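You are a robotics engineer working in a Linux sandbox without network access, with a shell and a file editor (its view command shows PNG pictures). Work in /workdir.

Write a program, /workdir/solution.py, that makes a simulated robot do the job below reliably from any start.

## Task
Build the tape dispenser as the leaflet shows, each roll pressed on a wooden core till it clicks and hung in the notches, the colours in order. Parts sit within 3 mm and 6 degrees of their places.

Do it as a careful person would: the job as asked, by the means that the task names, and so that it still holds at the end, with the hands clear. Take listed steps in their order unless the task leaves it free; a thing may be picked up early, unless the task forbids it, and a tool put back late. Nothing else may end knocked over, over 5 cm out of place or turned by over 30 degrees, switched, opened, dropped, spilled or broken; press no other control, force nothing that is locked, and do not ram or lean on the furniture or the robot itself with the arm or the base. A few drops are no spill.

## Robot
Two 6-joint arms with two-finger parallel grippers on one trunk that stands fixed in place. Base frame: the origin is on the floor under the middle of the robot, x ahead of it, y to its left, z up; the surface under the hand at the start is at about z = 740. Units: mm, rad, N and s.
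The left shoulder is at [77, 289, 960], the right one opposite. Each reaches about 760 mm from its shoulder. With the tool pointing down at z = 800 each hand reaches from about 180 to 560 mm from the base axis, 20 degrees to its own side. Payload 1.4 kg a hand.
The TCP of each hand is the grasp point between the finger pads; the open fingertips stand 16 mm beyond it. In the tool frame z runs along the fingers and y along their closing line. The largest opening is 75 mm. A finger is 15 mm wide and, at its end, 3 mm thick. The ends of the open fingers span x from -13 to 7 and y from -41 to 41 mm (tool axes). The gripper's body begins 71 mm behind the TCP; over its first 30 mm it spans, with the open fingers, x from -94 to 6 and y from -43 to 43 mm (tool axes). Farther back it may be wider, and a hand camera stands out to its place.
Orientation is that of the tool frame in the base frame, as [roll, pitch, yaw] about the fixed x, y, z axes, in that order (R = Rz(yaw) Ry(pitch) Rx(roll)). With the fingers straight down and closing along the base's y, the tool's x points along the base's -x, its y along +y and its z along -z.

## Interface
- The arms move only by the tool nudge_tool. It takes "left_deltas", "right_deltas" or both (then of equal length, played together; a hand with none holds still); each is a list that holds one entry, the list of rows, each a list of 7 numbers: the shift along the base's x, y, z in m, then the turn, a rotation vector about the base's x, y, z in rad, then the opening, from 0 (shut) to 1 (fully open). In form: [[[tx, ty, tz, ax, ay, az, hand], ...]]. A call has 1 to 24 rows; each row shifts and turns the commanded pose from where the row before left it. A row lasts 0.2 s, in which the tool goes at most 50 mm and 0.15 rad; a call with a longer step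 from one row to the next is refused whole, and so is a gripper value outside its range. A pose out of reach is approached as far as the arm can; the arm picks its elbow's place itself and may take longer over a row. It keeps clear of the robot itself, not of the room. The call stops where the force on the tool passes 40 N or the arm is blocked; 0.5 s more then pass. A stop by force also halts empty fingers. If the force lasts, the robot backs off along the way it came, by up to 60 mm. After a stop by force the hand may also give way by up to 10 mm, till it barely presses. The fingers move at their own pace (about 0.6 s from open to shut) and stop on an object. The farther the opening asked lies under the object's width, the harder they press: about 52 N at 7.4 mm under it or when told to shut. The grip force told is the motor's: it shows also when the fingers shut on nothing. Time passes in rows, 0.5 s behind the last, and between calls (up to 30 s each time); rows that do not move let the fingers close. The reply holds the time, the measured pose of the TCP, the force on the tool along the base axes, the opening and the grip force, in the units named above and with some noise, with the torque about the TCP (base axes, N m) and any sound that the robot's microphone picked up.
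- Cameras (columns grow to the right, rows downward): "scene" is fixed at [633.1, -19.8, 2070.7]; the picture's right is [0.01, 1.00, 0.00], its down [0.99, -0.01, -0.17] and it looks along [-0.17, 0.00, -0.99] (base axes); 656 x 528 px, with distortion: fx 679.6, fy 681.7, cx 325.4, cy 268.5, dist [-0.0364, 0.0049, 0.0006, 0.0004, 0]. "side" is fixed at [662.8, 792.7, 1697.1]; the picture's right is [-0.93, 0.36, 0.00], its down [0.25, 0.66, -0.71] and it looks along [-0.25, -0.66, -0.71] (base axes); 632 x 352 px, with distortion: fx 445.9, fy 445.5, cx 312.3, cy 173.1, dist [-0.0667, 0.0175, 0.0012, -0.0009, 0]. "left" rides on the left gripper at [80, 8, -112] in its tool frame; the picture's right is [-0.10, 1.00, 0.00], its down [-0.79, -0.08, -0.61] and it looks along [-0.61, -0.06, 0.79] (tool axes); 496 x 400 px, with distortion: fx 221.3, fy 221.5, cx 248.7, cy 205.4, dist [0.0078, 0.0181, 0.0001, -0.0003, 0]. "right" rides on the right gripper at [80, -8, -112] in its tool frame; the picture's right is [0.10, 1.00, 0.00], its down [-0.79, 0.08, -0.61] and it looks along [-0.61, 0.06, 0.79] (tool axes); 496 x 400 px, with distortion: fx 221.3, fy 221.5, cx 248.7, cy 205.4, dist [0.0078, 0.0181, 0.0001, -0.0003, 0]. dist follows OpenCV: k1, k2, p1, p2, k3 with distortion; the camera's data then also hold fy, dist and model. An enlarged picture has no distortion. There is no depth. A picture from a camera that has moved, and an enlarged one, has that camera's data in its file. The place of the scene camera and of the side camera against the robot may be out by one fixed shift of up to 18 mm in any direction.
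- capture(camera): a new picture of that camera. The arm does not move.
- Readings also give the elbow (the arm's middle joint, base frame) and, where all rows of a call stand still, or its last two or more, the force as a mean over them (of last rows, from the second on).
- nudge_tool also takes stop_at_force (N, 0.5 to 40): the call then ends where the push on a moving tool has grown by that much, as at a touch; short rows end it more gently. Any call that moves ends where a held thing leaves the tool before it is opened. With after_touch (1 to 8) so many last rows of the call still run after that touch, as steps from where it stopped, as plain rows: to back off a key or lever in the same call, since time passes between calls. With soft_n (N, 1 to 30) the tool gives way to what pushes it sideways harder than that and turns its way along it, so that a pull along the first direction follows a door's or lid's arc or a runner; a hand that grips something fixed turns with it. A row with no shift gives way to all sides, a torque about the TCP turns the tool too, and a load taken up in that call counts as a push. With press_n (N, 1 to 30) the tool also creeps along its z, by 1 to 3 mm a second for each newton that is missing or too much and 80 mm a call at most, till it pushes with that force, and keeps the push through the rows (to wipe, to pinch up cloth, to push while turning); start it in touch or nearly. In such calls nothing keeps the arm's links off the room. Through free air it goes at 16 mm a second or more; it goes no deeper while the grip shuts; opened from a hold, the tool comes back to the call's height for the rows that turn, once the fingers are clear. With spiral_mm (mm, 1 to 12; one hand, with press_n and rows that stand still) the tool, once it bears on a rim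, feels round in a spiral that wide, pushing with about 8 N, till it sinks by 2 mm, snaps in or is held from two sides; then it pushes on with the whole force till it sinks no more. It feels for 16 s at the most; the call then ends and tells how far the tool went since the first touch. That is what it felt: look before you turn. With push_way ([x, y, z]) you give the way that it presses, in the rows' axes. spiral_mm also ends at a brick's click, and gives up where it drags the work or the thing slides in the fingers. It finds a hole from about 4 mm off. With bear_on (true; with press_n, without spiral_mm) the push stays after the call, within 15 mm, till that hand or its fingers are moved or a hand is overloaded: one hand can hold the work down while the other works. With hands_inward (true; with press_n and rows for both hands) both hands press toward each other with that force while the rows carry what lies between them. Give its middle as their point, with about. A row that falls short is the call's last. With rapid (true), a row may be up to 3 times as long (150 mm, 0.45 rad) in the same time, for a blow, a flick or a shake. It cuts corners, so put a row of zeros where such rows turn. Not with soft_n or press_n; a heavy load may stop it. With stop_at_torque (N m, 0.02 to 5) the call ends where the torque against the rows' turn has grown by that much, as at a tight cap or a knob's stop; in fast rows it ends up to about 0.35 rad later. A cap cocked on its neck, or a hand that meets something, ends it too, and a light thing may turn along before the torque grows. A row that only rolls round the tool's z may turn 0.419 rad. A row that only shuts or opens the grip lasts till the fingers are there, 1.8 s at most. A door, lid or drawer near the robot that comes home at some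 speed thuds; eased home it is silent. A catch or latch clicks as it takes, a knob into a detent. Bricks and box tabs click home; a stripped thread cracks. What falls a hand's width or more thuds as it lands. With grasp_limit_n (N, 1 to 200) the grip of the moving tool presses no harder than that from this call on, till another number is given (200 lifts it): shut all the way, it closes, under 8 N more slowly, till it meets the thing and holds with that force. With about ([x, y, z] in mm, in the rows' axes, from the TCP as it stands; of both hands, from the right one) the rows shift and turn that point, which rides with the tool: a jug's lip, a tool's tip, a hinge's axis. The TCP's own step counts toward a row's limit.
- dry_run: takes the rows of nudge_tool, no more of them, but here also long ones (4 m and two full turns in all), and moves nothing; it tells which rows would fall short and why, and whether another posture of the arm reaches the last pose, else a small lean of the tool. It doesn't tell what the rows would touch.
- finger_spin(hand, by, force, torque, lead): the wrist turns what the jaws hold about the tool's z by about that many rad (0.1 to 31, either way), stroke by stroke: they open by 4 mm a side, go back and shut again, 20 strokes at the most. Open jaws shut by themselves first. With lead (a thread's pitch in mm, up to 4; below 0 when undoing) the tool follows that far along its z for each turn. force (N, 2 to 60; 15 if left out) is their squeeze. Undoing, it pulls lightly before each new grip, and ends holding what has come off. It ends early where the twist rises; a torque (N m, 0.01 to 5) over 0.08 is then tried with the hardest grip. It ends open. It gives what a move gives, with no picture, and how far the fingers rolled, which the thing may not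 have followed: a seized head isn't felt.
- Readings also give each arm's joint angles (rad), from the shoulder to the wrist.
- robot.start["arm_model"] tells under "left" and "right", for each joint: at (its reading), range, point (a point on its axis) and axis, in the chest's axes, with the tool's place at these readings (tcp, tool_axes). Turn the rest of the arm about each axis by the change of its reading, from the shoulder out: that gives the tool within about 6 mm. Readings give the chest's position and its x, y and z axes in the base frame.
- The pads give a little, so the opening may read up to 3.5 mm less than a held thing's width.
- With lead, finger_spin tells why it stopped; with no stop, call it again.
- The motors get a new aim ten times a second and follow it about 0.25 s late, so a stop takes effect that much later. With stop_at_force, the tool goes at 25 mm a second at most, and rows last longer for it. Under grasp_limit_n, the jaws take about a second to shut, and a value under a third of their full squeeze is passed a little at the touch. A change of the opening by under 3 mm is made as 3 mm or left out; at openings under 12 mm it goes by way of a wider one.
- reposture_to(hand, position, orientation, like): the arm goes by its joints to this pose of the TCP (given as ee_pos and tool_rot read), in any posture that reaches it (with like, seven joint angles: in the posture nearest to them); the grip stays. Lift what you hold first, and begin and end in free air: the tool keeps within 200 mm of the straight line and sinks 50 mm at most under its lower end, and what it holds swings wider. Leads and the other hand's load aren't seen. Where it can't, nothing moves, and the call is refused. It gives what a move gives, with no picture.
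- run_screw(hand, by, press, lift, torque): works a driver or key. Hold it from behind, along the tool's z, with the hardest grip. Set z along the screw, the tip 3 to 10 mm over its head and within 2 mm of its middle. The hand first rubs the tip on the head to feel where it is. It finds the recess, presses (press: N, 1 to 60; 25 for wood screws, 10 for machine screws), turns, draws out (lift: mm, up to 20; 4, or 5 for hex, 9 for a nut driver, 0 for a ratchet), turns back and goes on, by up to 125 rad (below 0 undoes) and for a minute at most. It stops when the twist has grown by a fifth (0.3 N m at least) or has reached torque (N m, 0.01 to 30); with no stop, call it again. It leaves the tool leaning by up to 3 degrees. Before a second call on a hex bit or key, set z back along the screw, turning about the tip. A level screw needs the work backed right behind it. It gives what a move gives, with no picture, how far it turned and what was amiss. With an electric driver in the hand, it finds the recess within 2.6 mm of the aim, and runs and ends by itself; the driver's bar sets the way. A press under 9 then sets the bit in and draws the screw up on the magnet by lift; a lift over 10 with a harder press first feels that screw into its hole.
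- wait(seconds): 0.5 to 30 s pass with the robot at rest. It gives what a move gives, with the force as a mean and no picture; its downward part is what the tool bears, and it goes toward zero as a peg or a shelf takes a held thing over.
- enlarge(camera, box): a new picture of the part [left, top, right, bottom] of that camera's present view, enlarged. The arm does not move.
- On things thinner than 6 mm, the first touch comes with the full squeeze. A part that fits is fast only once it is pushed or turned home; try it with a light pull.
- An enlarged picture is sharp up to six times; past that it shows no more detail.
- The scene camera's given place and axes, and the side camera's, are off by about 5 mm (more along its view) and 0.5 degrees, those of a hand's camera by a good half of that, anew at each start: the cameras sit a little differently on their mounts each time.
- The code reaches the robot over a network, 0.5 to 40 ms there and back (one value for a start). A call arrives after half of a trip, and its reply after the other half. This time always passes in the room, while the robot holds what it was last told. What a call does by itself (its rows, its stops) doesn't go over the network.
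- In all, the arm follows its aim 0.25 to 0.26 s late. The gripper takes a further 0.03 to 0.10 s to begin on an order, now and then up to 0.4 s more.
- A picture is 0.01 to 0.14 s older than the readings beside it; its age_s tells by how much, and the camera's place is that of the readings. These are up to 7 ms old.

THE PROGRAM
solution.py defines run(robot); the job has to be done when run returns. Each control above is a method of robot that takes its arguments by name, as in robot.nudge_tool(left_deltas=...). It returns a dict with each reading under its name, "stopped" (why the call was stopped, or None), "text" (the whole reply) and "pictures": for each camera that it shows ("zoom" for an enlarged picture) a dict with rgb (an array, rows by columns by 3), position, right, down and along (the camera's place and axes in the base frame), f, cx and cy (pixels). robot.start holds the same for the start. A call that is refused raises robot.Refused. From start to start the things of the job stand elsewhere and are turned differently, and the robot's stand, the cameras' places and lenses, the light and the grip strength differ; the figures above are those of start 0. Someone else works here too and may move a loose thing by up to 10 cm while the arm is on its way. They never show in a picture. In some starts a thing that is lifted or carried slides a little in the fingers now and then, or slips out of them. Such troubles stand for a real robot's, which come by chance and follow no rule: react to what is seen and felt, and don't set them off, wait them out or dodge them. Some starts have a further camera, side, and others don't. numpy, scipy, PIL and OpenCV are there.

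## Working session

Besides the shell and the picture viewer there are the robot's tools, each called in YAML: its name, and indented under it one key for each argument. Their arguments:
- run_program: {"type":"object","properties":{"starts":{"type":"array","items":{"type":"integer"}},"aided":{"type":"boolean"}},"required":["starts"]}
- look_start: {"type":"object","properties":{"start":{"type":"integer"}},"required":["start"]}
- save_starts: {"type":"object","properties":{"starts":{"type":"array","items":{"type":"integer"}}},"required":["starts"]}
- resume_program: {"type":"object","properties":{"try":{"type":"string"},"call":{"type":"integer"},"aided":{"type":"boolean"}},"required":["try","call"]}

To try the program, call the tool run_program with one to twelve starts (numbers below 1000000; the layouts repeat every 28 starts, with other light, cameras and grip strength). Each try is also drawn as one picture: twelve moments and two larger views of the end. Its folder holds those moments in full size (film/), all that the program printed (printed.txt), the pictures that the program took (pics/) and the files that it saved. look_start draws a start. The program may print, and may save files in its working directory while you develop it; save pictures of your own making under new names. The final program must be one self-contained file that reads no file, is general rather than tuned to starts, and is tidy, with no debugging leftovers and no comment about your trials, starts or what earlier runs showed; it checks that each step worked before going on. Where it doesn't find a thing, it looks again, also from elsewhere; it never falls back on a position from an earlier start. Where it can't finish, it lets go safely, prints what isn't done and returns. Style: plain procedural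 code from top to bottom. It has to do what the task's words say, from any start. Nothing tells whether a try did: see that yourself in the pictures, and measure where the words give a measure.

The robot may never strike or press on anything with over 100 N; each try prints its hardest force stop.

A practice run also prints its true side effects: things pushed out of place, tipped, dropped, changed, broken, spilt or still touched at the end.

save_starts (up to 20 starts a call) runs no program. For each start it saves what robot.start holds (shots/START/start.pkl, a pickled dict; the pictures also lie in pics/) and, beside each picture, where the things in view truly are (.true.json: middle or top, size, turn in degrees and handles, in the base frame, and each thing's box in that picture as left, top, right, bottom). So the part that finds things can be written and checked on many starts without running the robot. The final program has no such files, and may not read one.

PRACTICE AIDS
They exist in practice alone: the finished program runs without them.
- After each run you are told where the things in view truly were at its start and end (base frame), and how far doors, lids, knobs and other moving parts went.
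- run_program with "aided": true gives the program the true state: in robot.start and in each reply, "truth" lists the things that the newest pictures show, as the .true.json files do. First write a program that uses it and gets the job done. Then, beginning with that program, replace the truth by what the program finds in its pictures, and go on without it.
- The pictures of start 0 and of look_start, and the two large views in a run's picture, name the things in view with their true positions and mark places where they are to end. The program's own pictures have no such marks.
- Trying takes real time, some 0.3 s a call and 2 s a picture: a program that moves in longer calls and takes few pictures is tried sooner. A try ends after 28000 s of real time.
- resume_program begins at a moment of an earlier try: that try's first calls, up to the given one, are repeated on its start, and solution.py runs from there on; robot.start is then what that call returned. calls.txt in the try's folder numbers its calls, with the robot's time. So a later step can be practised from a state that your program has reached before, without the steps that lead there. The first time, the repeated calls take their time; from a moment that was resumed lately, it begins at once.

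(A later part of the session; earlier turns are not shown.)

```bash
cd /workdir && cat src/d_arm.py
```

```text
# ---------------------------------------------------------------- the arms: what is read, and what is true

JOINT_DOUBT = np.array([1.5, 1.2, 1.5, 2.0, 2.0, 2.0]) * 1e-3
# Per joint: offset of the reading, sag per N m, play under load, play against the last way of turning.
LINK_MEAN = np.r_[np.zeros(6), 0, 0.001, 0.001, 0.006, 0.002, 0, np.zeros(6), -0.003, np.full(5, -0.0007)]
LINK_DOUBT = np.r_[np.full(6, 0.04), 1e-6, 0.002, 0.002, np.full(3, 0.005), 1e-6, np.full(5, 0.002), np.full(6, 0.001)]
STAND_DOUBT, EYE_DOUBT = np.array([15, 15, 6, 0.015, 0.015, 0.02]), np.array([3, 3, 3, 0.005, 0.005, 0.005])
FRICTION = np.array([0.005, 0.016, 0.007, 0.004, 0.005, 0.005])


def new_arm(name, start):
    """An arm as read at the start, with a first guess of where its shoulder and its camera sit."""
    side = 1.0 if name == 'left' else -1.0
    arm = SimpleNamespace(name=name, side=side, motors=None, slack=np.zeros(6), link_fit=LINK_MEAN.copy(),
                          drift=np.zeros(6), views=[], opening=FULL_OPENING, held=None, grip=None, in_hand=None, heard='',
                          lag=np.r_[np.zeros(6), FRICTION], lag_doubt=np.diag(np.tile(FRICTION / 3, 2) ** 2), aim=None,
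                          eye_doubt=EYE_DOUBT, doubt=np.diag(np.r_[LINK_DOUBT, STAND_DOUBT, EYE_DOUBT] ** 2))
    read_arm(arm, start)
    arm.lens = prepare(start['pictures'][name])
    arm.shoulder = arm.first_shoulder = shift(60, 300 * side, 960 - TABLE_HEIGHT)
    arm.rest = resting_place(arm, start['pictures']['scene']['position'])
    arm.eye = arm.first_eye = inverse(chain(side, arm.motors)[0]) @ arm.lens.told
    return arm


def read_arm(arm, reply):
    """Takes the motors' angles from a reply, sharpened by the finer reading of the tool's place."""
    motors = np.array(reply[arm.name + '_joint angles'], float)[[0, 1, 3, 4, 5, 6]]
    tool, points, axes = chain(arm.side, motors)
    read = pose(Rotation.from_euler('xyz', reply[arm.name + '_tool_rot']).as_matrix(), reply[arm.name + '_ee_pos'])
    weights = np.array([0.01, 0.01, 0.01, 1, 1, 1])
    motors += np.linalg.lstsq(np.r_[jacobian(points, axes, tool[:3, 3]) * weights[:, None], np.eye(6)],
                              np.r_[gap(read, tool) * weights, np.zeros(6)], rcond=None)[0]
    if arm.motors is not None:
        arm.slack = np.clip(arm.slack + (motors - arm.motors) / 0.004, -1, 1)
    arm.motors, arm.width = motors, reply[arm.name + '_grip_width']


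def link_terms(arm, motors, slack):
    load = gravity_load(arm.side, motors)
    return np.array([np.ones(6), load, np.tanh(load / 0.05), slack])


def link_error(arm, terms):
    return (arm.link_fit.reshape(4, 6) * terms).sum(0)


def links_now(arm):
    """The true angles of the links."""
    return arm.motors + link_error(arm, link_terms(arm, arm.motors, arm.slack)) + arm.drift


def stand(arm):
    """The base frame, as far as this arm goes, in the frame of the mat."""
    return arm.shoulder @ shift(-60, -300 * arm.side, -960)


def arm_chain(arm, links):
    frame = stand(arm)
    tool, points, axes = chain(arm.side, links)
    return frame @ tool, apply(frame, points), axes @ frame[:3, :3].T


def tool_now(arm):
    return arm_chain(arm, links_now(arm))[0]


def leeway(arm, links):
    """How far the joints are from their stops, and the elbow from being straight."""
    motors = links - arm.link_fit[:6]
    return min((motors - JOINT_LOW).min(), (JOINT_HIGH - motors).min(), (min(links[2], motors[2]) - STRAIGHT) / 2)


def links_for(arm, tool, margin=0.01):
    """The links' angles for a true pose of the tool, or None where it is out of reach."""
    links = joints_for(arm.side, inverse(stand(arm)) @ tool)
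    return links if links is not None and leeway(arm, links) > margin else None


def camera_model(arm, motors, terms):
    """Where the hand's camera is expected, how that depends on the fitted figures, and the scatter left."""
    tool, points, axes = arm_chain(arm, motors + link_error(arm, terms))
    camera = tool @ arm.eye
    by_joint = jacobian(points, axes, camera[:3, 3])
    J = np.hstack([np.tile(by_joint, 4) * terms.ravel(), lever(camera[:3, 3] - arm.shoulder[:3, 3]),
                   np.kron(np.eye(2), tool[:3, :3]) @ lever(arm.eye[:3, 3])])
    return camera, J, by_joint * JOINT_DOUBT ** 2 @ by_joint.T + np.diag([0.3] * 3 + [0.001] * 3) ** 2


def calibrate(arm):
    """Fits the joints' errors and the places of shoulder and camera to all views of the grid so far."""
    prior = np.r_[LINK_DOUBT, STAND_DOUBT, arm.eye_doubt] ** -2.0
    for round_number in range(4 if len(arm.views) < 12 else 1):
        off = np.r_[arm.link_fit - LINK_MEAN, gap(arm.shoulder, arm.first_shoulder),
                    gap(arm.eye @ inverse(arm.first_eye), np.eye(4))]
        H, pull = np.diag(prior), -prior * off
        for view in arm.views:
            camera, J, scatter = camera_model(arm, view.motors, view.terms)
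            error, weight = gap(view.camera, camera), np.linalg.inv(scatter + view.doubt)
            if round_number > 1 or len(arm.views) >= 12:
                weight /= 1 + error @ weight @ error / 40
            H, pull = H + J.T @ weight @ J, pull + J.T @ weight @ error
        arm.doubt = np.linalg.inv(H)
        step = arm.doubt @ pull
        arm.link_fit = arm.link_fit + step[:24]
        arm.shoulder, arm.eye = twist(arm.shoulder, step[24:30]), twist(np.eye(4), step[30:]) @ arm.eye


def sight(arm, points=None, loaded=False):
    """A picture of the hand's camera, enlarged around the points; the grid in it corrects the arm's pose.

    loaded: the hand bears on something, so the picture is of no use for calibrating.
    """
    terms = link_terms(arm, arm.motors, arm.slack)
    guess, J, scatter = camera_model(arm, arm.motors, terms)
    box, arm.lens.pose = None, guess
    if points is not None:
        pixels = np.clip(project(arm.lens, points), 0, arm.lens.size)
        half = np.clip(np.max(np.ptp(pixels, axis=0) / arm.lens.size) / 2 + 0.06, 0.3, 0.5) * arm.lens.size
        middle = np.clip((pixels.min(0) + pixels.max(0)) / 2, half, arm.lens.size - half)
        box = np.r_[middle - half, middle + half]
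    picture = photograph(arm.name, box)
    picture.hand = hand_solids(guess @ inverse(arm.eye), arm.width)
    grid = localise(picture, grid_lines(picture), guess, J @ arm.doubt @ J.T + scatter * (9 if loaded else 1))
    picture.support = grid.count if grid else 0
    if picture.support > 300 and not loaded:
        arm.views = [view for view in arm.views if np.abs(view.motors - arm.motors).max() > 0.1
                     or view.terms[3, 0] * terms[3, 0] < 0][-50:]
        arm.views.append(SimpleNamespace(motors=arm.motors, terms=terms, camera=grid.camera, doubt=grid.doubt))
        calibrate(arm)
    if not picture.support:
        picture.pose = tool_now(arm) @ arm.eye
    take_bearing(arm, picture)
    return picture


def take_bearing(arm, picture):
    """Puts the arm, and what it holds, where its camera is in a picture just taken."""
    picture.tool, arm.drift = picture.pose @ inverse(arm.eye), np.zeros(6)
    tool, joints, axes = arm_chain(arm, links_now(arm))
    weights = np.array([1, 1, 1, 200, 200, 200])
    by_joint = jacobian(joints, axes, tool[:3, 3]) * weights[:, None]
    arm.drift = np.linalg.solve(by_joint.T @ by_joint + 100 * np.eye(6), by_joint.T @ (gap(picture.tool, tool) * weights))
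    picture.hand = hand_solids(picture.tool, arm.width) + arm_solids(partner(arm))
    if arm.held:
        arm.held.pose = picture.tool @ arm.in_hand


def partner(arm):
    return job.arms[arm is job.arms[0]]


# ---------------------------------------------------------------- moving

STILL = np.array([0.5, 0.6, 0.8, 1.3, 1.8, 3.0]) * 1e-3
STIFFNESS = np.array([80.0, 80.0, 80.0, 40.0, 10.0, 10.0])
LAG_SCATTER, AIM_SCATTER = np.array([1.5, 1.5, 2.0, 2.0, 2.0, 2.0]) * 1e-3, np.array([0.5] * 3 + [0.002] * 3)


def reset_aim(arm):
    """Tells the arm to stay where it is, so that the commanded pose, on which all rows build, is known."""
    arm.aim = chain(arm.side, arm.motors)[0]
    try:
        read_arm(arm, job.robot.reposture_to(hand=arm.name, position=arm.aim[:3, 3].tolist(),
                                             orientation=Rotation.from_matrix(arm.aim[:3, :3]).as_euler('xyz').tolist(),
                                             like=np.insert(arm.motors, 2, 0).tolist()))
    except job.robot.Refused:
        arm.lag_doubt[:6, :6] += np.diag(FRICTION ** 2)


def send(arm, aims):
    """Plays commanded poses as rows. Returns why the robot stopped, or None."""
    rows, last = [], arm.aim
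    for aim in aims:
        for step in between(last, aim, 48, 0.14):
            x = gap(step, last)
            rows.append([*(x[:3] / 1000).tolist(), *x[3:].tolist(), float(arm.opening / FULL_OPENING)])
            last = step
    arm.heard, stopped = '', None
    for first in range(0, len(rows), 24):
        if not stopped:
            reply = job.robot.nudge_tool(**{arm.name + '_deltas': [rows[first:first + 24]]})
            read_arm(arm, reply)
            arm.heard, stopped = arm.heard + reply['text'], reply['stopped'] or 'out of reach' in reply['text']
    arm.aim = last
    if stopped:
        reset_aim(arm)
    if arm.held:
        arm.held.pose = tool_now(arm) @ arm.in_hand
    return stopped


def learn_lag(arm, missed, moving, travelled):
    """Updates each joint's offset and friction by how far it stopped from where it should."""
    tool, points, axes = chain(arm.side, arm.motors)
    by_aim = np.linalg.pinv(jacobian(points, axes, tool[:3, 3]) / AIM_SCATTER[:, None])
    moved, doubt = moving != 0, arm.lag_doubt + np.diag(np.tile(0.03 * FRICTION ** 2, 2)) * (travelled + 0.03)
    rows, scatter = np.c_[np.eye(6), np.diag(moving)][moved], (by_aim @ by_aim.T + np.diag(LAG_SCATTER ** 2))[moved][:, moved]
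    weight = np.linalg.inv(rows @ doubt @ rows.T + scatter)
    gain = doubt @ rows.T @ weight / (1 + missed[moved] @ weight @ missed[moved] / 40)
    arm.lag, arm.lag_doubt = arm.lag + gain @ missed[moved], doubt - gain @ rows @ doubt
    arm.lag[6:] = np.clip(arm.lag[6:], 0.3 * FRICTION, 2.5 * FRICTION)


def follow(arm, path, learn=True, push=0.0):
    """Leads the links along a list of angles, commanding each motor ahead by its friction and its play.

    push is the torque that each joint is to give besides.
    """
    links, motors, slack, moving, aims = links_now(arm), arm.motors, arm.slack, np.zeros(6), []
    first = links
    for goal, torque in zip(path, push * np.ones((len(path), 6))):
        way = np.sign(goal - links) * (np.abs(goal - links) > STILL)
        links, slack, moving = np.where(way, goal, links), np.where(way, way, slack), np.where(way, way, moving)
        wanted = links - arm.drift - link_error(arm, link_terms(arm, links - arm.link_fit[:6], slack))
        motors = np.where(moving, wanted, motors)
        aims.append(np.clip(motors + arm.lag[:6] + moving * arm.lag[6:] + torque / STIFFNESS, JOINT_LOW, JOINT_HIGH))
        aims[-1][2] = max(aims[-1][2], STRAIGHT - 0.05)
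    stopped = send(arm, [chain(arm.side, aim)[0] for aim in aims])
    if learn and not stopped and moving.any():
        learn_lag(arm, motors - arm.motors, moving, min(np.linalg.norm((links - first)[1:]), 1.0))
    return stopped


def straight_path(arm, goal, step):
    """Link angles along a straight line to a true pose of the tool; the last 4 mm go slowly."""
    start = tool_now(arm)
    x = gap(goal, start)
    length = max(np.linalg.norm(x[:3]), 150 * np.linalg.norm(x[3:]), 1e-6)
    left = [length - way for way in np.arange(step, length - 4, step)] + [min(length, 4) * k for k in (0.9, 0.5, 0.2, 0)]
    path = [links_for(arm, twist(start, x * (1 - rest / length)), -0.03) for rest in left]
    if any(links is None for links in path):
        raise Trouble(f'the {arm.name} hand cannot reach its goal')
    return path


def glide(arm, goal, step=10.0):
    """Moves the tool along a straight line to a true pose."""
    follow(arm, straight_path(arm, goal, step))
    if np.linalg.norm(gap(tool_now(arm), goal)[:3]) > 7:
        reset_aim(arm)


def settle(arm, goal, point, tolerance, tries=4):
    """Nudges the tool till a point of it is read within the tolerance (along the goal's own axes) of its place."""
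    for _ in range(tries):
        x = gap(inverse(goal) @ tool_now(arm) @ shift(*point), shift(*point))
        if np.linalg.norm(x[:3] / tolerance) < 1 and np.linalg.norm(x[3:]) < 0.015:
            break
        glide(arm, goal)


def set_opening(arm, opening):
    """Moves the fingers, with the motors of the arm relieved."""
    arm.opening = float(np.clip(opening, 0, FULL_OPENING))
    if send(arm, [chain(arm.side, arm.motors + arm.lag[:6])[0]] * 2):
        send(arm, [arm.aim] * 2)


# ---------------------------------------------------------------- keeping clear

def hand_balls(opening):
    fingers = FINGER_BALLS + (0, opening / 2, 0, 0)
    return np.r_[fingers, fingers * (1, -1, 1, 1), BODY_BALLS]


def limb_solid(start, end, hinge, shape=LIMB):
    along = (end - start) / np.linalg.norm(end - start)
    return new_thing('arm', shape, pose(np.c_[hinge, np.cross(along, hinge), along], start))


def arm_solids(arm, links=None, opening=None):
    """The hand and the arm as things to keep clear of."""
    tool, joints, axes = arm_chain(arm, links_now(arm) if links is None else links)
    solids = hand_solids(tool, arm.width if opening is None else opening) + [new_thing('camera', EYE_MOUNT, tool)]
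    solids.append(limb_solid(joints[4], joints[4] + arm.side * axes[4], axes[1], WRIST))
    return solids + [limb_solid(start, end, axes[1]) for start, end in (joints[1:3], joints[2:4])]


def room_for(points, radii, things):
    """The least gap between balls and the things, or the table."""
    least, middle = (points[:, 2] - radii).min(), points.mean(0)
    reach = (np.linalg.norm(points - middle, axis=1) + radii).max()
    for thing in things:
        centre = apply(thing.pose, thing.shape.middle)
        if np.linalg.norm(centre - middle) < reach + thing.shape.radius + 30:
            near = np.linalg.norm(points - centre, axis=1) - radii < thing.shape.radius + min(least, 60)
            if near.any():
                least = min(least, (distance(thing, points[near]) - radii[near]).min())
    return least


def clearance(arm, links, opening, things, load=None, floor=0.0):
    """The least gap between hand or arm and the things; load is points carried, in the tool's frame."""
    tool, joints, axes = arm_chain(arm, links)
    balls = hand_balls(opening)
    if load is not None:
        balls = np.r_[balls, np.c_[load, np.full(len(load), 2.0)]]
    points = apply(tool, balls[:, :3])
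    limb = np.r_[np.linspace(joints[2], joints[3], 6), joints[4] + np.outer((0, 62), arm.side * axes[4])]
    as_read, joints, axes = chain(arm.side, links - arm.link_fit[:6])
    body = [new_thing('trunk', TRUNK, np.eye(4)), limb_solid(joints[1], joints[2], axes[1])]
    return min(room_for(points, balls[:, 3], things), room_for(limb, np.full(len(limb), 48.0), things),
               (points[:, 2] - balls[:, 3]).min() - floor, room_for(apply(as_read, balls[:, :3]), balls[:, 3], body))


def strides(first, last):
    """How many rows an arm takes between two sets of angles."""
    return np.max(np.abs(last - first) * (18, 18, 16, 12, 11, 9))


def sweep(first, last):
    count = int(strides(first, last)) + 1
    return [first + (last - first) * k / count for k in range(1, count + 1)]


def raised(arm, links, lift):
    """The same pose of the tool, higher up, and as much nearer or farther as the arm needs."""
    tool = arm_chain(arm, links)[0]
    outward = tool[:2, 3] - arm.shoulder[:2, 3]
    for back in (0, 20, 40, -30, 70, -60, 100):
        higher = links_for(arm, shift(*(-back * outward / np.linalg.norm(outward)), lift) @ tool)
        if higher is not None:
            return higher
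    return links


def detour(start, goal, free):
    """Stops on a way between two sets of angles, found by growing random trees from both ends; or None."""
    rng, trees = np.random.default_rng(0), ([[start]], [[goal]])
    for side in (0, 1) * 1500:
        way = trees[side][rng.integers(len(trees[side]))]
        way = way + [np.clip(way[-1] + rng.normal(0, rng.uniform(0.05, 0.4), 6), JOINT_LOW + 0.15, JOINT_HIGH - 0.15)]
        if way[-1][2] > STRAIGHT + 0.1 and free(*way[-2:]):
            trees[side].append(way)
            rest = min(trees[1 - side], key=lambda other: strides(other[-1], way[-1]))
            if free(way[-1], rest[-1]):
                stops = rest + way[::-1] if side else way + rest[::-1]
                for index in range(len(stops) - 2, 0, -1):
                    if free(stops[index - 1], stops[index + 1]):
                        del stops[index]
                return stops
    return None


def route(arm, goal):
    """Stops, as link angles, on a way to goal above all loose things; or None."""
    start, things = links_now(arm), others(arm.held) + arm_solids(partner(arm))
    load = apply(arm.in_hand, arm.held.shape.skin) if arm.held else None
    opening = max(arm.width, arm.opening)
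    ends = [(end, clearance(arm, end, opening, things, load, 35) - 2) for end in (start, goal)]

    def free(first, last, widening=3.0):
        return all(clearance(arm, links, opening, things, load, 35)
                   > min(14, *(room + widening * strides(links, end) for end, room in ends)) for links in sweep(first, last))

    high = np.array([0, -0.1, 1.65, 1.45, np.pi / 2, 0])
    vias = [[]] + [[raised(arm, start, a), raised(arm, goal, b)]
                   for a, b in ((30, 30), (60, 0), (0, 60), (70, 70), (130, 50), (50, 130), (140, 140))]
    vias += [[raised(arm, start, lift), high + start * (1, 0, 0, 0, 0, 0), high + goal * (1, 0, 0, 0, 0, 0),
              raised(arm, goal, lift)] for lift in (40, 100)]
    for via in vias:
        if all(map(free, [start, *via], [*via, goal])):
            return [start, *via, goal]
    return detour(start, goal, free) or detour(start, goal, lambda first, last: free(first, last, 0.7))


def travel(arm, goal):
    """Takes the arm through free air to the given link angles, slowing down at each stop on the way."""
    for _ in range(3):
        stops, path = None if goal is None else route(arm, goal), []
        if stops is None:
            raise Trouble(f'the {arm.name} arm finds no free way')
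        arm.drift = np.zeros(6)
        for first, last in zip(stops, stops[1:]):
            leg = sweep(first, last)
            step = (last - first) / len(leg)
            path += [first + 0.35 * step, *leg[:-1], last - 0.3 * step, last - 0.08 * step]
        if not follow(arm, path + [goal]):
            x = gap(tool_now(arm), arm_chain(arm, goal)[0])
            if np.linalg.norm(x[:3]) < 15 and np.linalg.norm(x[3:]) < 0.07:
                return
            reset_aim(arm)
    raise Trouble(f'the {arm.name} arm is held up on its way')


def resting_place(arm, eye):
    """The angles with which the arm, folded away to its own side, hides least of the bench from that eye."""
    spots = apply(stand(arm), plane_points((200, -400), (700, 300), 40, TABLE_HEIGHT).reshape(-1, 3))
    postures = [np.array([-swing, -0.3, 1.6, 1.45, np.pi / 2, 0.0]) for swing in (1.0, 1.3, 1.6, 0.6, 2.0)]
    hidden = [np.any([hides(solid, spots, apply(stand(arm), eye)) for solid in arm_solids(arm, links)], axis=0).mean()
              for links in postures]
    return postures[int(np.argmin(hidden + 0.01 * np.arange(len(postures))))]


def park(arm):
    """Takes the arm out of the other's way and the scene camera's view."""
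    if np.abs(arm.motors - arm.rest).max() > 0.1:
        travel(arm, arm.rest + arm.link_fit[:6])


def mat_agreement(picture, slip):
    """How much of a picture shows the mat where it should, were its camera shifted by slip."""
    moved = SimpleNamespace(**{**vars(picture), 'pose': slip @ picture.pose, 'hand': []})
    pixels = plane_points((8, 8), picture.size - 8, 8)[..., :2].reshape(-1, 2)
    ways = rays(picture, pixels) @ picture.pose[:3, :3].T
    spots = moved.pose[:3, 3] + ways * (picture.pose[2, 3] / np.maximum(-ways[:, 2:], 0.05))
    expected = np.all((spots[:, :2] > MAT_LOW) & (spots[:, :2] < MAT_HIGH), axis=1)
    expected[expected] = in_view(moved, spots[expected], others())
    return expected @ (2 * sample(mat_mask(picture), pixels) - 1)


def count_squares(arm, pictures):
    """The grid repeats itself; the outline of the mat tells whether the arm's views are a square out."""
    slips = [shift(x, y) for x in (0, -50, 50) for y in (0, -50, 50)]
    slip = max(slips, key=lambda slip: sum(mat_agreement(picture, slip) for picture in pictures[:5]) - 20 * slip[:2, 3].any())
    if slip[:2, 3].any():
        for view in arm.views:
            view.camera = slip @ view.camera
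        for picture in pictures:
            for placed in [picture] + picture.hand[:3]:
                placed.pose = slip @ placed.pose
        calibrate(arm)
        arm.drift = np.zeros(6)


def gauge_fingers(arm, pictures):
    """Fixes the camera's place in the hand by where its pictures show the open fingers."""
    views = [SimpleNamespace(**{**vars(picture), 'pose': arm.first_eye, 'hand': []}) for picture in pictures]
    found = fit(new_thing('jaws', JAWS, np.eye(4)), views, EYE_DOUBT * (1.3, 1.3, 1.5, 1, 1, 1), blockers=[])
    if found.score > 0.55:
        arm.first_eye, arm.eye_doubt = inverse(found.pose) @ arm.first_eye, found.doubt * (0.3, 0.3, 0.3, 1, 1, 1)
        calibrate(arm)
        arm.drift = np.zeros(6)


def survey(arm):
    """Looks at the grid from varied postures till the arm is calibrated. Returns the pictures."""
    rng, postures, pictures = np.random.default_rng(1), [], []
    for _ in range(3000):
        place = rng.uniform((0, -20, 120), (640, 170, 180))
        outward = np.arctan2(*(place - arm.shoulder[:3, 3])[1::-1])
        lean = pointing(outward + rng.uniform(-1.6, 1.6), rng.uniform(-0.5, 0.3)) @ rx(rng.uniform(-0.35, 0.35))
        camera, links = pose(lean, place) @ arm.eye, links_for(arm, pose(lean, place), 0.12)
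        centre = camera[:2, 3] - camera[:2, 2] * camera[2, 3] / camera[2, 2]
        if links is not None and np.all((centre > MAT_LOW + 70) & (centre < MAT_HIGH - 70)) \
                and clearance(arm, links, FULL_OPENING, others()) > 50:
            postures.append(links)
        if len(postures) == 60:
            break
    visited = []
    park(partner(arm))
    while postures and len(arm.views) < 8 and len(visited) < 14:
        novelty = [min((np.linalg.norm(links - old) for old in visited), default=-np.linalg.norm(links[4:] - (1.57, 0)))
                   for links in postures]
        visited.append(postures.pop(int(np.argmax(novelty))))
        travel(arm, visited[-1])
        pictures += [picture for picture in [sight(arm)] if picture.support]
        count_squares(arm, pictures)
    if len(arm.views) < 4:
        raise Trouble(f'the {arm.name} hand does not find the grid')
    gauge_fingers(arm, pictures)
    return pictures
```

```bash
cd /workdir && cat src/c_shapes.py src/c_sight.py
```

```text
# ---------------------------------------------------------------- shapes of the parts

# How the colour changes on crossing an edge into a part, as weights of red, green and blue.
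BRIGHT, DARK, WARM, RED, PALE = (0.4, 0.4, 0.2), (-0.5, -0.4, -0.1), (1.2, 0, -1.2), (1, -1, 0), (0.15, 0.15, 0.7)
BROWN, ANY = (0.5, -0.8, -0.6), (0, 0, 0)
TAPES = {'red': RED, 'yellow': (0.8, 0.4, -1), 'green': (-0.3, 2, -1.5), 'blue': (-0.2, -0.8, 1.2)}
SLOTS, RACK_SLOTS = 29.0 * np.arange(-2, 3), 36.0 * np.arange(-2, 3)
HOLES = [(x, y) for x in (-38.0, 38.0) for y in (-36.0, 36.0)]
FLOOR, SLOT_FLOOR, BASE_TOP, JIG_TOP, FULL_OPENING = 6.0, 8.0, 16.0, 12.0, 75.0
RAIL_SLOT, RAIL_SEAT, NOTCH, NOTCH_SEAT = -33.0, 27.0, 12.2, 37.6
CORE_PIN, CORE_MIDDLE, ROLL_SEAT = 5.0, 14.0, 6.5
CHEEK_PROFILE = [[(-42, 2), (-40.5, 0), (-35, 0), (-35, 39.5), (-36.2, 42), (-42, 42)],
                 [(-35, 0), (-31, 0), (-31, 34), (-35, 34)],
                 [(-31, 0), (-21, 0), (-21, 30), (-24, 42), (-29.8, 42), (-31, 39.5)],
                 [(-21, 0), (-16, 0), (-16, 30), (-21, 30)],
                 [(-16, 0), (7.7, 0), (7.7, 49.5), (5.3, 53), (-3, 51.5), (-8, 47.6), (-16, 30)],
                 [(7.7, 0), (16.7, 0), (16.7, 33.8), (7.7, 33.8)],
                 [(16.7, 0), (40.5, 0), (42, 2), (42, 40), (36, 49), (25, 53), (19.1, 53), (16.7, 49.5)]]


def block(xs, ys, zs):
    return np.array(list(itertools.product(xs, ys, zs)), float)


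def ring(radius, z, x=0.0, y=0.0, sides=24):
    angles = np.arange(sides) * 2 * np.pi / sides
    return np.c_[x + radius * np.cos(angles), y + radius * np.sin(angles), np.full(sides, z)]


def drum(radius, low, high, sides=32):
    return np.r_[ring(radius, low, sides=sides), ring(radius, high, sides=sides)]


def rectangle(half_x, front, back, z, x=0.0):
    return np.array([(x - half_x, front, z), (x + half_x, front, z), (x + half_x, back, z), (x - half_x, back, z)])


def stroke(start, end, inward, faces, tone, spacing):
    """Samples of a straight edge: place, direction, the way into the part, the normals of its two faces, tone."""
    length = np.linalg.norm(end - start)
    count = int(length / spacing) + 1
    places = start + np.outer((np.arange(count) + 0.5) / count, end - start)
    return np.c_[places, np.tile(np.r_[(end - start) / length, inward, *faces, tone], (count, 1))]


def rim(corners, tone, spacing=3.0):
    """Samples of the edge of a flat face whose corners run anticlockwise."""
    normal = np.cross(corners[1] - corners[0], corners[2] - corners[1])
    normal = normal / np.linalg.norm(normal)
    return np.concatenate([stroke(a, b, np.cross(normal, b - a), (normal, -normal), tone, spacing)
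                           for a, b in zip(corners, np.roll(corners, -1, axis=0))])


def circle(radius, z, tone, x=0.0, y=0.0):
    sides = 12 + 4 * int(radius / 2.5)
    return rim(ring(radius / np.cos(np.pi / sides), z, x, y, sides), tone, 99)


def outline(piece, tone, spacing=3.0):
    """Samples of all edges of a convex piece; each counts where it is seen as part of the silhouette."""
    hull, rows = ConvexHull(piece), []
    for face, neighbours in enumerate(hull.neighbors):
        for corner, other in enumerate(neighbours):
            normals = hull.equations[[face, other], :3]
            if other > face and normals[0] @ normals[1] < 0.9999:
                ends = piece[np.delete(hull.simplices[face], corner)]
                rows.append(stroke(*ends, -normals.sum(0), normals, tone, spacing))
    return np.concatenate(rows)


def make_shape(pieces, edges=(), **spots):
    """A union of convex pieces, with the edges that show in pictures and level spots of a known colour."""
    planes = [np.unique(ConvexHull(piece).equations.round(5), axis=0) for piece in pieces]
    corners = np.concatenate(pieces)
    middle = (corners.min(0) + corners.max(0)) / 2
    shape = SimpleNamespace(planes=np.concatenate(planes), first=np.cumsum([0] + [len(p) for p in planes[:-1]]),
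                            pieces=pieces, corners=corners, middle=middle, spots=spots, edges=None,
                            radius=np.linalg.norm(corners - middle, axis=1).max())
    if len(edges):
        rows, solid = np.concatenate(edges), new_thing('', shape, np.eye(4))
        place, first, second = rows[:, :3], rows[:, 9:12], rows[:, 12:15]
        exposed = [distance(solid, place + 0.6 * a - 0.3 * b) > 0 for a, b in ((first, second), (second, first))]
        shape.edges = rows[exposed[0] & (exposed[1] | ((first * second).sum(1) < -0.99))]
        shape.skin = shape.edges[np.unique(np.round(shape.edges[:, :3] / 7), axis=0, return_index=True)[1], :3]
    return shape


def new_thing(name, shape, where, on=None):
    return SimpleNamespace(name=name, shape=shape, pose=where, on=on, lost=False)


def distance(thing, points):
    """A lower bound of each point's distance from the thing; below 0 inside it."""
    planes = thing.shape.planes
    heights = apply(inverse(thing.pose), points) @ planes[:, :3].T + planes[:, 3]
    return np.maximum.reduceat(heights, thing.shape.first, axis=1).min(1)


def hides(thing, points, eye):
    """Which of the points the thing hides from the eye."""
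    planes, local = thing.shape.planes, inverse(thing.pose)
    here = apply(local, points) @ planes[:, :3].T + planes[:, 3] + 0.35
    rate = planes[:, :3] @ apply(local, eye) + planes[:, 3] + 0.35 - here
    crossing = -here / np.where(np.abs(rate) < 1e-9, 1e-9, rate)
    enter = np.maximum.reduceat(np.where(rate < 0, crossing, 0), thing.shape.first, axis=1)
    leave = np.minimum.reduceat(np.where(rate < 0, 1, crossing), thing.shape.first, axis=1)
    return (np.maximum(enter, 0) < np.minimum(leave, 1)).any(1)


def base_shape():
    edges = [rim(rectangle(6.3, -42.5, 42.5, BASE_TOP, x), DARK, 4) for x in SLOTS]
    edges = np.concatenate(edges + [rim(rectangle(75, -42.5, 50.5, BASE_TOP), BRIGHT, 4)])
    stripe = rim(rectangle(75, -50.5, -42.5, BASE_TOP), RED, 4)
    ribs = [block(xs, (-50.5, 50.5), (0, BASE_TOP)) for xs in np.r_[-75, np.c_[SLOTS - 6.3, SLOTS + 6.3].ravel(), 75].reshape(-1, 2)]
    bars = [block((-75, 75), ys, (0, BASE_TOP)) for ys in ((-50.5, -42.5), (42.5, 50.5))]
    return make_shape([block((-75, 75), (-50.5, 50.5), (0, SLOT_FLOOR)), *ribs, *bars], [edges[edges[:, 1] > -42.4], stripe],
                      red=block(np.arange(-68, 69, 8), [-46.5], [BASE_TOP]),
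                      wood=block((-70, -43.5, -14.5, 14.5, 43.5, 70), (-30, 0, 30, 45), [BASE_TOP]))


def jig_shape():
    edges = [rim(rectangle(62, -60, 60, JIG_TOP), BRIGHT, 5)] + [circle(4.7, JIG_TOP, DARK, *hole) for hole in HOLES]
    return make_shape([block((-62, 62), (-60, 60), (0, JIG_TOP))], edges,
                      wood=block(np.arange(-56, 57, 14), np.arange(-54, 55, 18), [JIG_TOP]),
                      mat=rim(rectangle(70, -68, 68, JIG_TOP), ANY, 12)[:, :3])


def cheek_pieces(x=0.0, z=0.0):
    return [np.array([(x + side, u, z + v) for side in (-5, 5) for u, v in piece], float) for piece in CHEEK_PROFILE]


def cheek_shape():
    tops = [rim(rectangle(4.99, front, front + 5.8, 42), BRIGHT, 2) for front in (-42, -29.8)]
    return make_shape(cheek_pieces(), [outline(piece, BROWN, 2.5) for piece in cheek_pieces()] + tops)


def rack_shape(loaded):
    """The rack, with or without the five cheeks that stand in it."""
    tray = block((-84.7, 84.7), (-49.6, 49.6), (0, JIG_TOP))
    cheeks = [piece for x in RACK_SLOTS for piece in cheek_pieces(x, FLOOR)] if loaded else []
    edges = [rim(rectangle(84.7, -49.6, 49.6, JIG_TOP), BRIGHT, 4), outline(tray, WARM, 5)]
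    return make_shape([tray] + cheeks, edges + [outline(piece, BROWN, 8) for piece in cheeks],
                      timber=block(np.arange(-78, 79, 12), np.arange(-42, 43, 12), [JIG_TOP]),
                      mat=rim(rectangle(97, -60, 60, JIG_TOP), ANY, 12)[:, :3])


def holder_shape(loaded):
    """The rail's holder, with or without the rail."""
    tray, rail = block((-79, 79), (-11.9, 11.9), (0, JIG_TOP)), [block((-71, 71), (-1.5, 1.5), (FLOOR, FLOOR + 22))]
    return make_shape([tray] + rail * loaded, [rim(rectangle(79, -11.9, 11.9, JIG_TOP), BRIGHT), outline(tray, WARM, 5)],
                      timber=block(np.arange(-72, 73, 12), (-8, 8), [JIG_TOP]),
                      mat=np.r_[block(np.r_[-70:-20:12, 70:20:-12], (-26, 26), [JIG_TOP]), block((-90, 90), (-8, 8), [JIG_TOP])])


def rail_shape():
    """The rail: a bar with the teeth of its comb below it."""
    ends = np.r_[-71, np.c_[SLOTS - 5.3, SLOTS + 5.3].ravel(), 71].reshape(-1, 2)
    pieces = [block((-71, 71), (-1.5, 1.5), (7, 22))] + [block(xs, (-1.5, 1.5), (0, 7)) for xs in ends]
    return make_shape(pieces, [outline(piece, ANY, 2.5) for piece in pieces])


def core_pieces():
    body = np.r_[drum(15.3, ROLL_SEAT, 21.7), ring(14, 23, sides=32)]
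    return [drum(3.75, 0, 28, 12), drum(17.5, CORE_PIN, ROLL_SEAT), body]


def core_shape():
    _, flange, body = core_pieces()
    return make_shape(core_pieces(), [outline(flange, WARM, 4), outline(body, WARM, 3), circle(3.4, 28, PALE)],
                      core=np.r_[ring(7, 20, sides=8), ring(12, 20, sides=12)])


def roll_shape(colour, z=0.0, core=()):
    """A roll whose lower face lies at z, on the given pieces of a core or by itself."""
    tape = drum(24, z, z + 15, 40)
    edges = [outline(tape, TAPES[colour], 4), circle(17, z + 15, PALE), circle(15.7, z + 15, DARK)]
    return make_shape([tape, *core], edges + [outline(piece, ANY, 4) for piece in core[1:2]],
                      **{colour: ring(20.7, z + 15, sides=16)})


def leaflet_shape():
    front = np.array([(-210, 0, 0), (210, 0, 0), (210, 146, 263), (-210, 146, 263)], float)
    return make_shape([np.r_[front, block((-210, 210), (0.1, 190), (0, 1))]], [rim(front, PALE, 8)])


def finger_section(z):
    """How far a finger reaches along the tool's -x at that z, and how thick it is there."""
    levels = (-70, -63, -60, -50, -40, -20, 0, 16)
    return (np.interp(z, levels, (-100, -100, -92, -68, -55, -35, -18, -5)),
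            np.interp(z, levels, (23, 23, 23, 20, 16, 8, 5.5, 3)))


def finger_shape(sign):
    def slab(levels):
        return np.concatenate([block((finger_section(z)[0], 6), (0, sign * finger_section(z)[1]), [z]) for z in levels])
    return make_shape([slab((16, 0, -20)), slab((-20, -40)), slab((-40, -70))])


def jaws_shape():
    """Both fingers, wide open, as the hand's camera sees them: their near edges lean a little toward it."""
    lean = shift(4.2, 0, 15.7) @ pose(ry(-0.08)) @ shift(-6, 0, -16)
    fingers = [[apply(lean, piece + (0, sign * FULL_OPENING / 2, 0)) for piece in FINGERS[sign].pieces] for sign in FINGERS]
    return make_shape([*fingers[0], *fingers[1], apply(lean, PALM.pieces[0])],
                      [outline(piece, DARK, 2) for pieces in fingers for piece in pieces[:2]])


def finger_balls():
    """Balls (x, y, z, radius) on the skin of one finger, y counted from its inner face."""
    balls = []
    for z in (16, 12, 8, 4, 0, -5, -10, -15, -21, -28, -36, -44, -52, -60, -68):
        reach, thickness = finger_section(z)
        for x in np.linspace(reach, 6, int((6 - reach) / (4 + 0.14 * (16 - z))) + 2):
            balls += [(x, y, z, 0.04 * (16 - z)) for y in (0, thickness)]
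    return np.array(balls)


def body_balls():
    """Balls (x, y, z, radius) that cover the gripper's body, its motors and the hand's camera."""
    balls = [(*point, 8) for point in block(np.linspace(-91, 3, 7), np.linspace(-40, 40, 6), (-75, -96))]
    balls += [(-44, 0, z, 37) for z in (-115, -140, -166, -185)] + [(-88, 0, -111, 22)]
    balls += [(x, 0, -133, 14) for x in (0, 20, 40, 60)]
    return np.array(balls + [(94, 0, -131, 27), (84, 0, -117, 14)], float)


BASE, JIG, CHEEK, RAIL, CORE, LEAFLET = (build() for build in (base_shape, jig_shape, cheek_shape, rail_shape,
                                                               core_shape, leaflet_shape))
RACK, FULL_RACK, HOLDER, FULL_HOLDER = rack_shape(False), rack_shape(True), holder_shape(False), holder_shape(True)
ROLLS = {colour: roll_shape(colour) for colour in TAPES}
SPOOLS = {colour: roll_shape(colour, ROLL_SEAT, core_pieces()) for colour in TAPES}
FINGERS = {sign: finger_shape(sign) for sign in (-1, 1)}
PALM = make_shape([block((-100, 6), (-43, 43), (-100, -66)), block((-100, -11), (-33, 33), (-215, -100))])
EYE_MOUNT = make_shape([block((-11, 112), (-22, 22), (-150, -108))])
LIMB, WRIST = make_shape([drum(45, -45, 300, 10)]), make_shape([drum(36, -36, 102, 10)])
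TRUNK = make_shape([block((-75, 165), (-430, 430), (800, 875)), drum(30, 800, 1800, 8)]
                   + [drum(50, 800, 1000, 8) + (60, y, 0) for y in (-300, 300)])
JAWS, FINGER_BALLS, BODY_BALLS = jaws_shape(), finger_balls(), body_balls()


def hand_solids(tool, opening):
    fingers = [new_thing('finger', FINGERS[sign], tool @ shift(y=sign * opening / 2)) for sign in FINGERS]
    return fingers + [new_thing('palm', PALM, tool)]


# ---------------------------------------------------------------- finding parts in pictures

# Each colour as log(red / green) and log(blue / green), with how far each may stray.
COLOURS = {'mat': (-0.45, -0.08, 0.2, 0.12), 'wood': (0.13, -0.22, 0.08, 0.13), 'timber': (0.25, -0.4, 0.2, 0.3),
           'core': (0.3, -0.43, 0.09, 0.13), 'red': (0.85, -0.03, 0.25, 0.15), 'yellow': (0.12, -0.75, 0.1, 0.22),
           'green': (-0.42, -0.31, 0.15, 0.08), 'blue': (-0.37, 0.46, 0.22, 0.2)}
ON_TABLE = np.array([1, 1, 0.05, 0.0005, 0.0005, 0.01])
EDGE_DOUBT = 0.3  # by how many mm blur may make a whole outline look smaller or larger


def others(*left_out):
    """The things whose places are known, but for these."""
    return [thing for thing in job.things
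            if not (thing.lost or thing.on and thing.on.lost or any(thing is out for out in left_out))]


def in_view(picture, points, blockers):
    """Which of the points the picture shows."""
    eye = picture.pose[:3, 3]
    shown = in_frame(picture, project(picture, points), 4) & ((points - eye) @ picture.pose[:3, 2] > 20)
    for thing in blockers + picture.hand:
        ways, centre = points[shown] - eye, apply(thing.pose, thing.shape.middle) - eye
        near = np.linalg.norm(np.cross(ways, centre), axis=1) < thing.shape.radius * np.linalg.norm(ways, axis=1)
        index = np.nonzero(shown)[0][near]
        if len(index):
            shown[index] = ~hides(thing, points[index], eye)
    return shown


def edge_samples(picture, shape, where, blockers):
    """The visible samples of a shape's edges: places, pixels, inward normals in the picture, tones, weights."""
    view = apply(inverse(where), picture.pose[:3, 3]) - shape.edges[:, :3]
    view /= np.linalg.norm(view, axis=1, keepdims=True)
    first, second = shape.edges[:, 9:12], shape.edges[:, 12:15]
    facing = (first * view).sum(1) * (second * view).sum(1) < 0.02 * np.minimum((first * second).sum(1), 0)
    rows, view = shape.edges[facing], view[facing]
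    shown = in_view(picture, apply(where, rows[:, :3]), blockers + [new_thing('', shape, where)])
    rows, view = rows[shown], view[shown]
    points = apply(where, rows[:, :3])
    pixels = project(picture, points)
    along, inward = (project(picture, points + 0.01 * rows[:, k:k + 3] @ where[:3, :3].T) - pixels for k in (3, 6))
    normals = along[:, ::-1] * (-1, 1) / (np.linalg.norm(along, axis=1, keepdims=True) + 1e-9)
    normals *= np.sign((normals * inward).sum(1, keepdims=True))
    return SimpleNamespace(points=points, pixels=pixels, normals=normals, tones=rows[:, 15:],
                           weights=np.linalg.norm(np.cross(rows[:, 3:6], view), axis=1),
                           scale=picture.f / ((points - picture.pose[:3, 3]) @ picture.pose[:3, 2]))


def edge_responses(picture, samples, reach):
    """How strongly the picture changes in the expected way, at each pixel's step along the samples' normals."""
    steps = np.arange(-reach - 1, reach + 2)
    places = samples.pixels[:, None] + steps[:, None] * samples.normals[:, None]
    beside = 1.3 * samples.normals[:, None, ::-1] * (-1, 1)
    profile = sum(sample(picture.rgb, places + k * beside) for k in (-1, 0, 1)) / 3
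    change = (profile[:, 2:] - profile[:, :-2]) / 2 / (gaussian_filter1d(profile, 4, axis=1)[:, 1:-1] + 12)
    response = np.where(samples.tones.any(1)[:, None], (change * samples.tones[:, None]).sum(2),
                        0.5 * np.linalg.norm(change, axis=2))
    return gaussian_filter1d(response, 0.6, axis=1)


def saturate(response):
    return np.maximum(response, 0) / (np.abs(response) + 0.03)


def evidence(shape, where, pictures, slack=0.6, blockers=()):
    """The strength of the edges found within slack (mm) of the shape's, and the most that it could be."""
    found = expected = 0.0
    for picture in pictures:
        samples = edge_samples(picture, shape, where, list(blockers))
        if len(samples.points):
            near = np.abs(np.arange(-12, 13)) <= np.maximum(slack * samples.scale, 1)[:, None]
            weights = samples.weights * np.minimum(samples.scale, 1.5) ** 2
            found += weights @ (saturate(edge_responses(picture, samples, 12)) * near).max(1)
            expected += weights.sum()
    return found, expected


def fit(thing, pictures, doubt, frame=None, blockers=None):
    """Moves a thing till its edges lie on the pictures'. doubt is how far it may shift and turn in that frame."""
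    first, blockers = thing.pose, others(thing) if blockers is None else blockers
    frame = first if frame is None else frame
    x, rng, doubt = np.zeros(6), np.random.default_rng(0), np.asarray(doubt, float)

    def moved(x):
        return frame @ twist(np.eye(4), x) @ inverse(frame) @ first

    def measure(scatter):
        for picture in pictures:
            samples = edge_samples(picture, thing.shape, moved(x), blockers)
            if len(samples.points) > 3:
                J = np.stack([((project(picture, apply(moved(x + 1e-3 * step) @ inverse(moved(x)), samples.points))
                                - samples.pixels) * samples.normals).sum(1) * 1e3 for step in np.eye(6)], axis=1)
                spread = np.median(np.linalg.norm(J * scatter, axis=1))
                yield samples, J, spread, edge_responses(picture, samples, int(min(3 * spread + 4, 70)))

    width = np.linalg.norm(doubt * np.r_[1, 1, 1, np.full(3, thing.shape.radius / 2)])
    for share in (1, 0.4, 0.16, 0.06):
        if share * width > 0.7:
            tries = np.r_[np.zeros((1, 6)), rng.normal(size=(1200, 6)) * doubt * share]
            score, total = np.zeros(len(tries)), 1.0
            for samples, J, spread, response in measure(doubt * share):
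                table = maximum_filter1d(saturate(response), 1 + 2 * int(0.15 * spread + 0.7), axis=1)
                table = gaussian_filter1d(table, 0.1 * spread + 0.5, axis=1)
                steps = np.clip(np.rint(tries @ J.T) + table.shape[1] // 2, 0, table.shape[1] - 1).astype(int)
                weights = samples.weights * np.minimum(samples.scale, 1.5) ** 2
                score, total = score + table[np.arange(len(J)), steps] @ weights, total + weights.sum()
            x = x + tries[np.argmax(score / total - 0.006 * (((x + tries) / doubt) ** 2).sum(1))]
    shrink, prior = 0.0, np.r_[doubt, EDGE_DOUBT] ** -2.0
    for window in (2.5, 1.5, 1.0):
        H, pull = np.diag(prior), -prior * np.r_[x, shrink]
        for samples, J, _, response in measure(np.zeros(6)):
            steps, rows, J = np.arange(-3, 4) - shrink * samples.scale[:, None], np.arange(len(J)), np.c_[J, samples.scale]
            peaks = (response[:, 1:-1] >= response[:, :-2]) & (response[:, 1:-1] >= response[:, 2:])
            merit = saturate(response[:, 1:-1]) ** 2 * peaks / (1 + (steps / window) ** 2)
            before, top, after = (response[rows, merit.argmax(1) + k] for k in range(3))
            error = steps[rows, merit.argmax(1)] + (after - before) / np.maximum(2 * (2 * top - before - after), 1e-6)
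            weight = 0.25 * samples.weights * (merit.max(1) > 0) * saturate(top) ** 2
            weight /= (1 + (error / window) ** 2) ** 2 * (0.4 ** 2 + (0.25 * samples.scale) ** 2)
            H, pull = H + J.T * weight @ J, pull + J.T @ (weight * error)
        step = np.linalg.solve(H, pull)
        x, shrink = x + step[:6], shrink + step[6]
    found, expected = evidence(thing.shape, moved(x), pictures, blockers=blockers)
    return SimpleNamespace(pose=moved(x), score=found / (expected + 10), seen=expected, x=x,
                           doubt=np.sqrt(np.diag(np.linalg.inv(H)))[:6], shrink=shrink)


def colour_match(picture, pixels, colour):
    """How well the picture has that colour at these pixels, from 0 to 1."""
    if picture.chroma is None:
        light = np.log(cv2.GaussianBlur(picture.rgb, (0, 0), 1) + 4)
        picture.chroma = light[..., ::2] - light[..., 1:2]
        on_mat = picture.chroma[mat_mask(picture) > 0]
        if len(on_mat) > 5000:
            picture.chroma -= np.clip(np.median(on_mat, axis=0) - COLOURS['mat'][:2], -0.1, 0.1)
    return np.exp(-0.5 * (((sample(picture.chroma, pixels) - COLOURS[colour][:2]) / COLOURS[colour][2:]) ** 2).sum(-1))


def candidates(shape, pictures, yaws):
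    """Yields the level poses at which the pictures show the shape's colours, the best first, each with its match."""
    level, step = next(iter(shape.spots.values()))[0, 2], 3.0
    points = plane_points(AREA_LOW, AREA_HIGH, step, level)
    maps, total = dict.fromkeys(shape.spots, 0.0), 0.15
    tall = [thing for thing in others() if thing.shape.radius > 45 and apply(thing.pose, thing.shape.corners)[:, 2].max() > 25]
    for picture in pictures:
        pixels = project(picture, points)
        shown = in_view(picture, points.reshape(-1, 3), tall).reshape(points.shape[:2])
        sharpness = picture.f * picture.pose[2, 3] / ((points - picture.pose[:3, 3]) ** 2).sum(2)
        weight = shown * np.minimum(sharpness, 1) ** 2 * (sample(picture.rgb, pixels).max(2) > 30)
        total = total + weight
        for colour in maps:
            maps[colour] = maps[colour] + weight * colour_match(picture, pixels, colour)
    half, scores = int(shape.radius / step) + 8, []
    for yaw in yaws:
        scores.append(0)
        for colour, spots in shape.spots.items():
            kernel = np.zeros((2 * half + 1, 2 * half + 1), np.float32)
            np.add.at(kernel, tuple(np.rint((spots @ rz(yaw).T)[:, 1::-1].T / step).astype(int) + half), 1 / len(spots))
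            scores[-1] += cv2.filter2D((maps[colour] / total).astype(np.float32), -1, kernel,
                                       borderType=cv2.BORDER_CONSTANT) / len(maps)
    match, turned = np.max(scores, axis=0), np.argmax(scores, axis=0)
    best = match - 0.6 * cv2.blur(match, (25, 25))
    while best.max() > 0.1:
        at = np.unravel_index(np.argmax(best), best.shape)
        yield flat(*points[at][:2], yaws[turned[at]]), match[at]
        best[np.linalg.norm(points - points[at], axis=2) < 24] = 0
```

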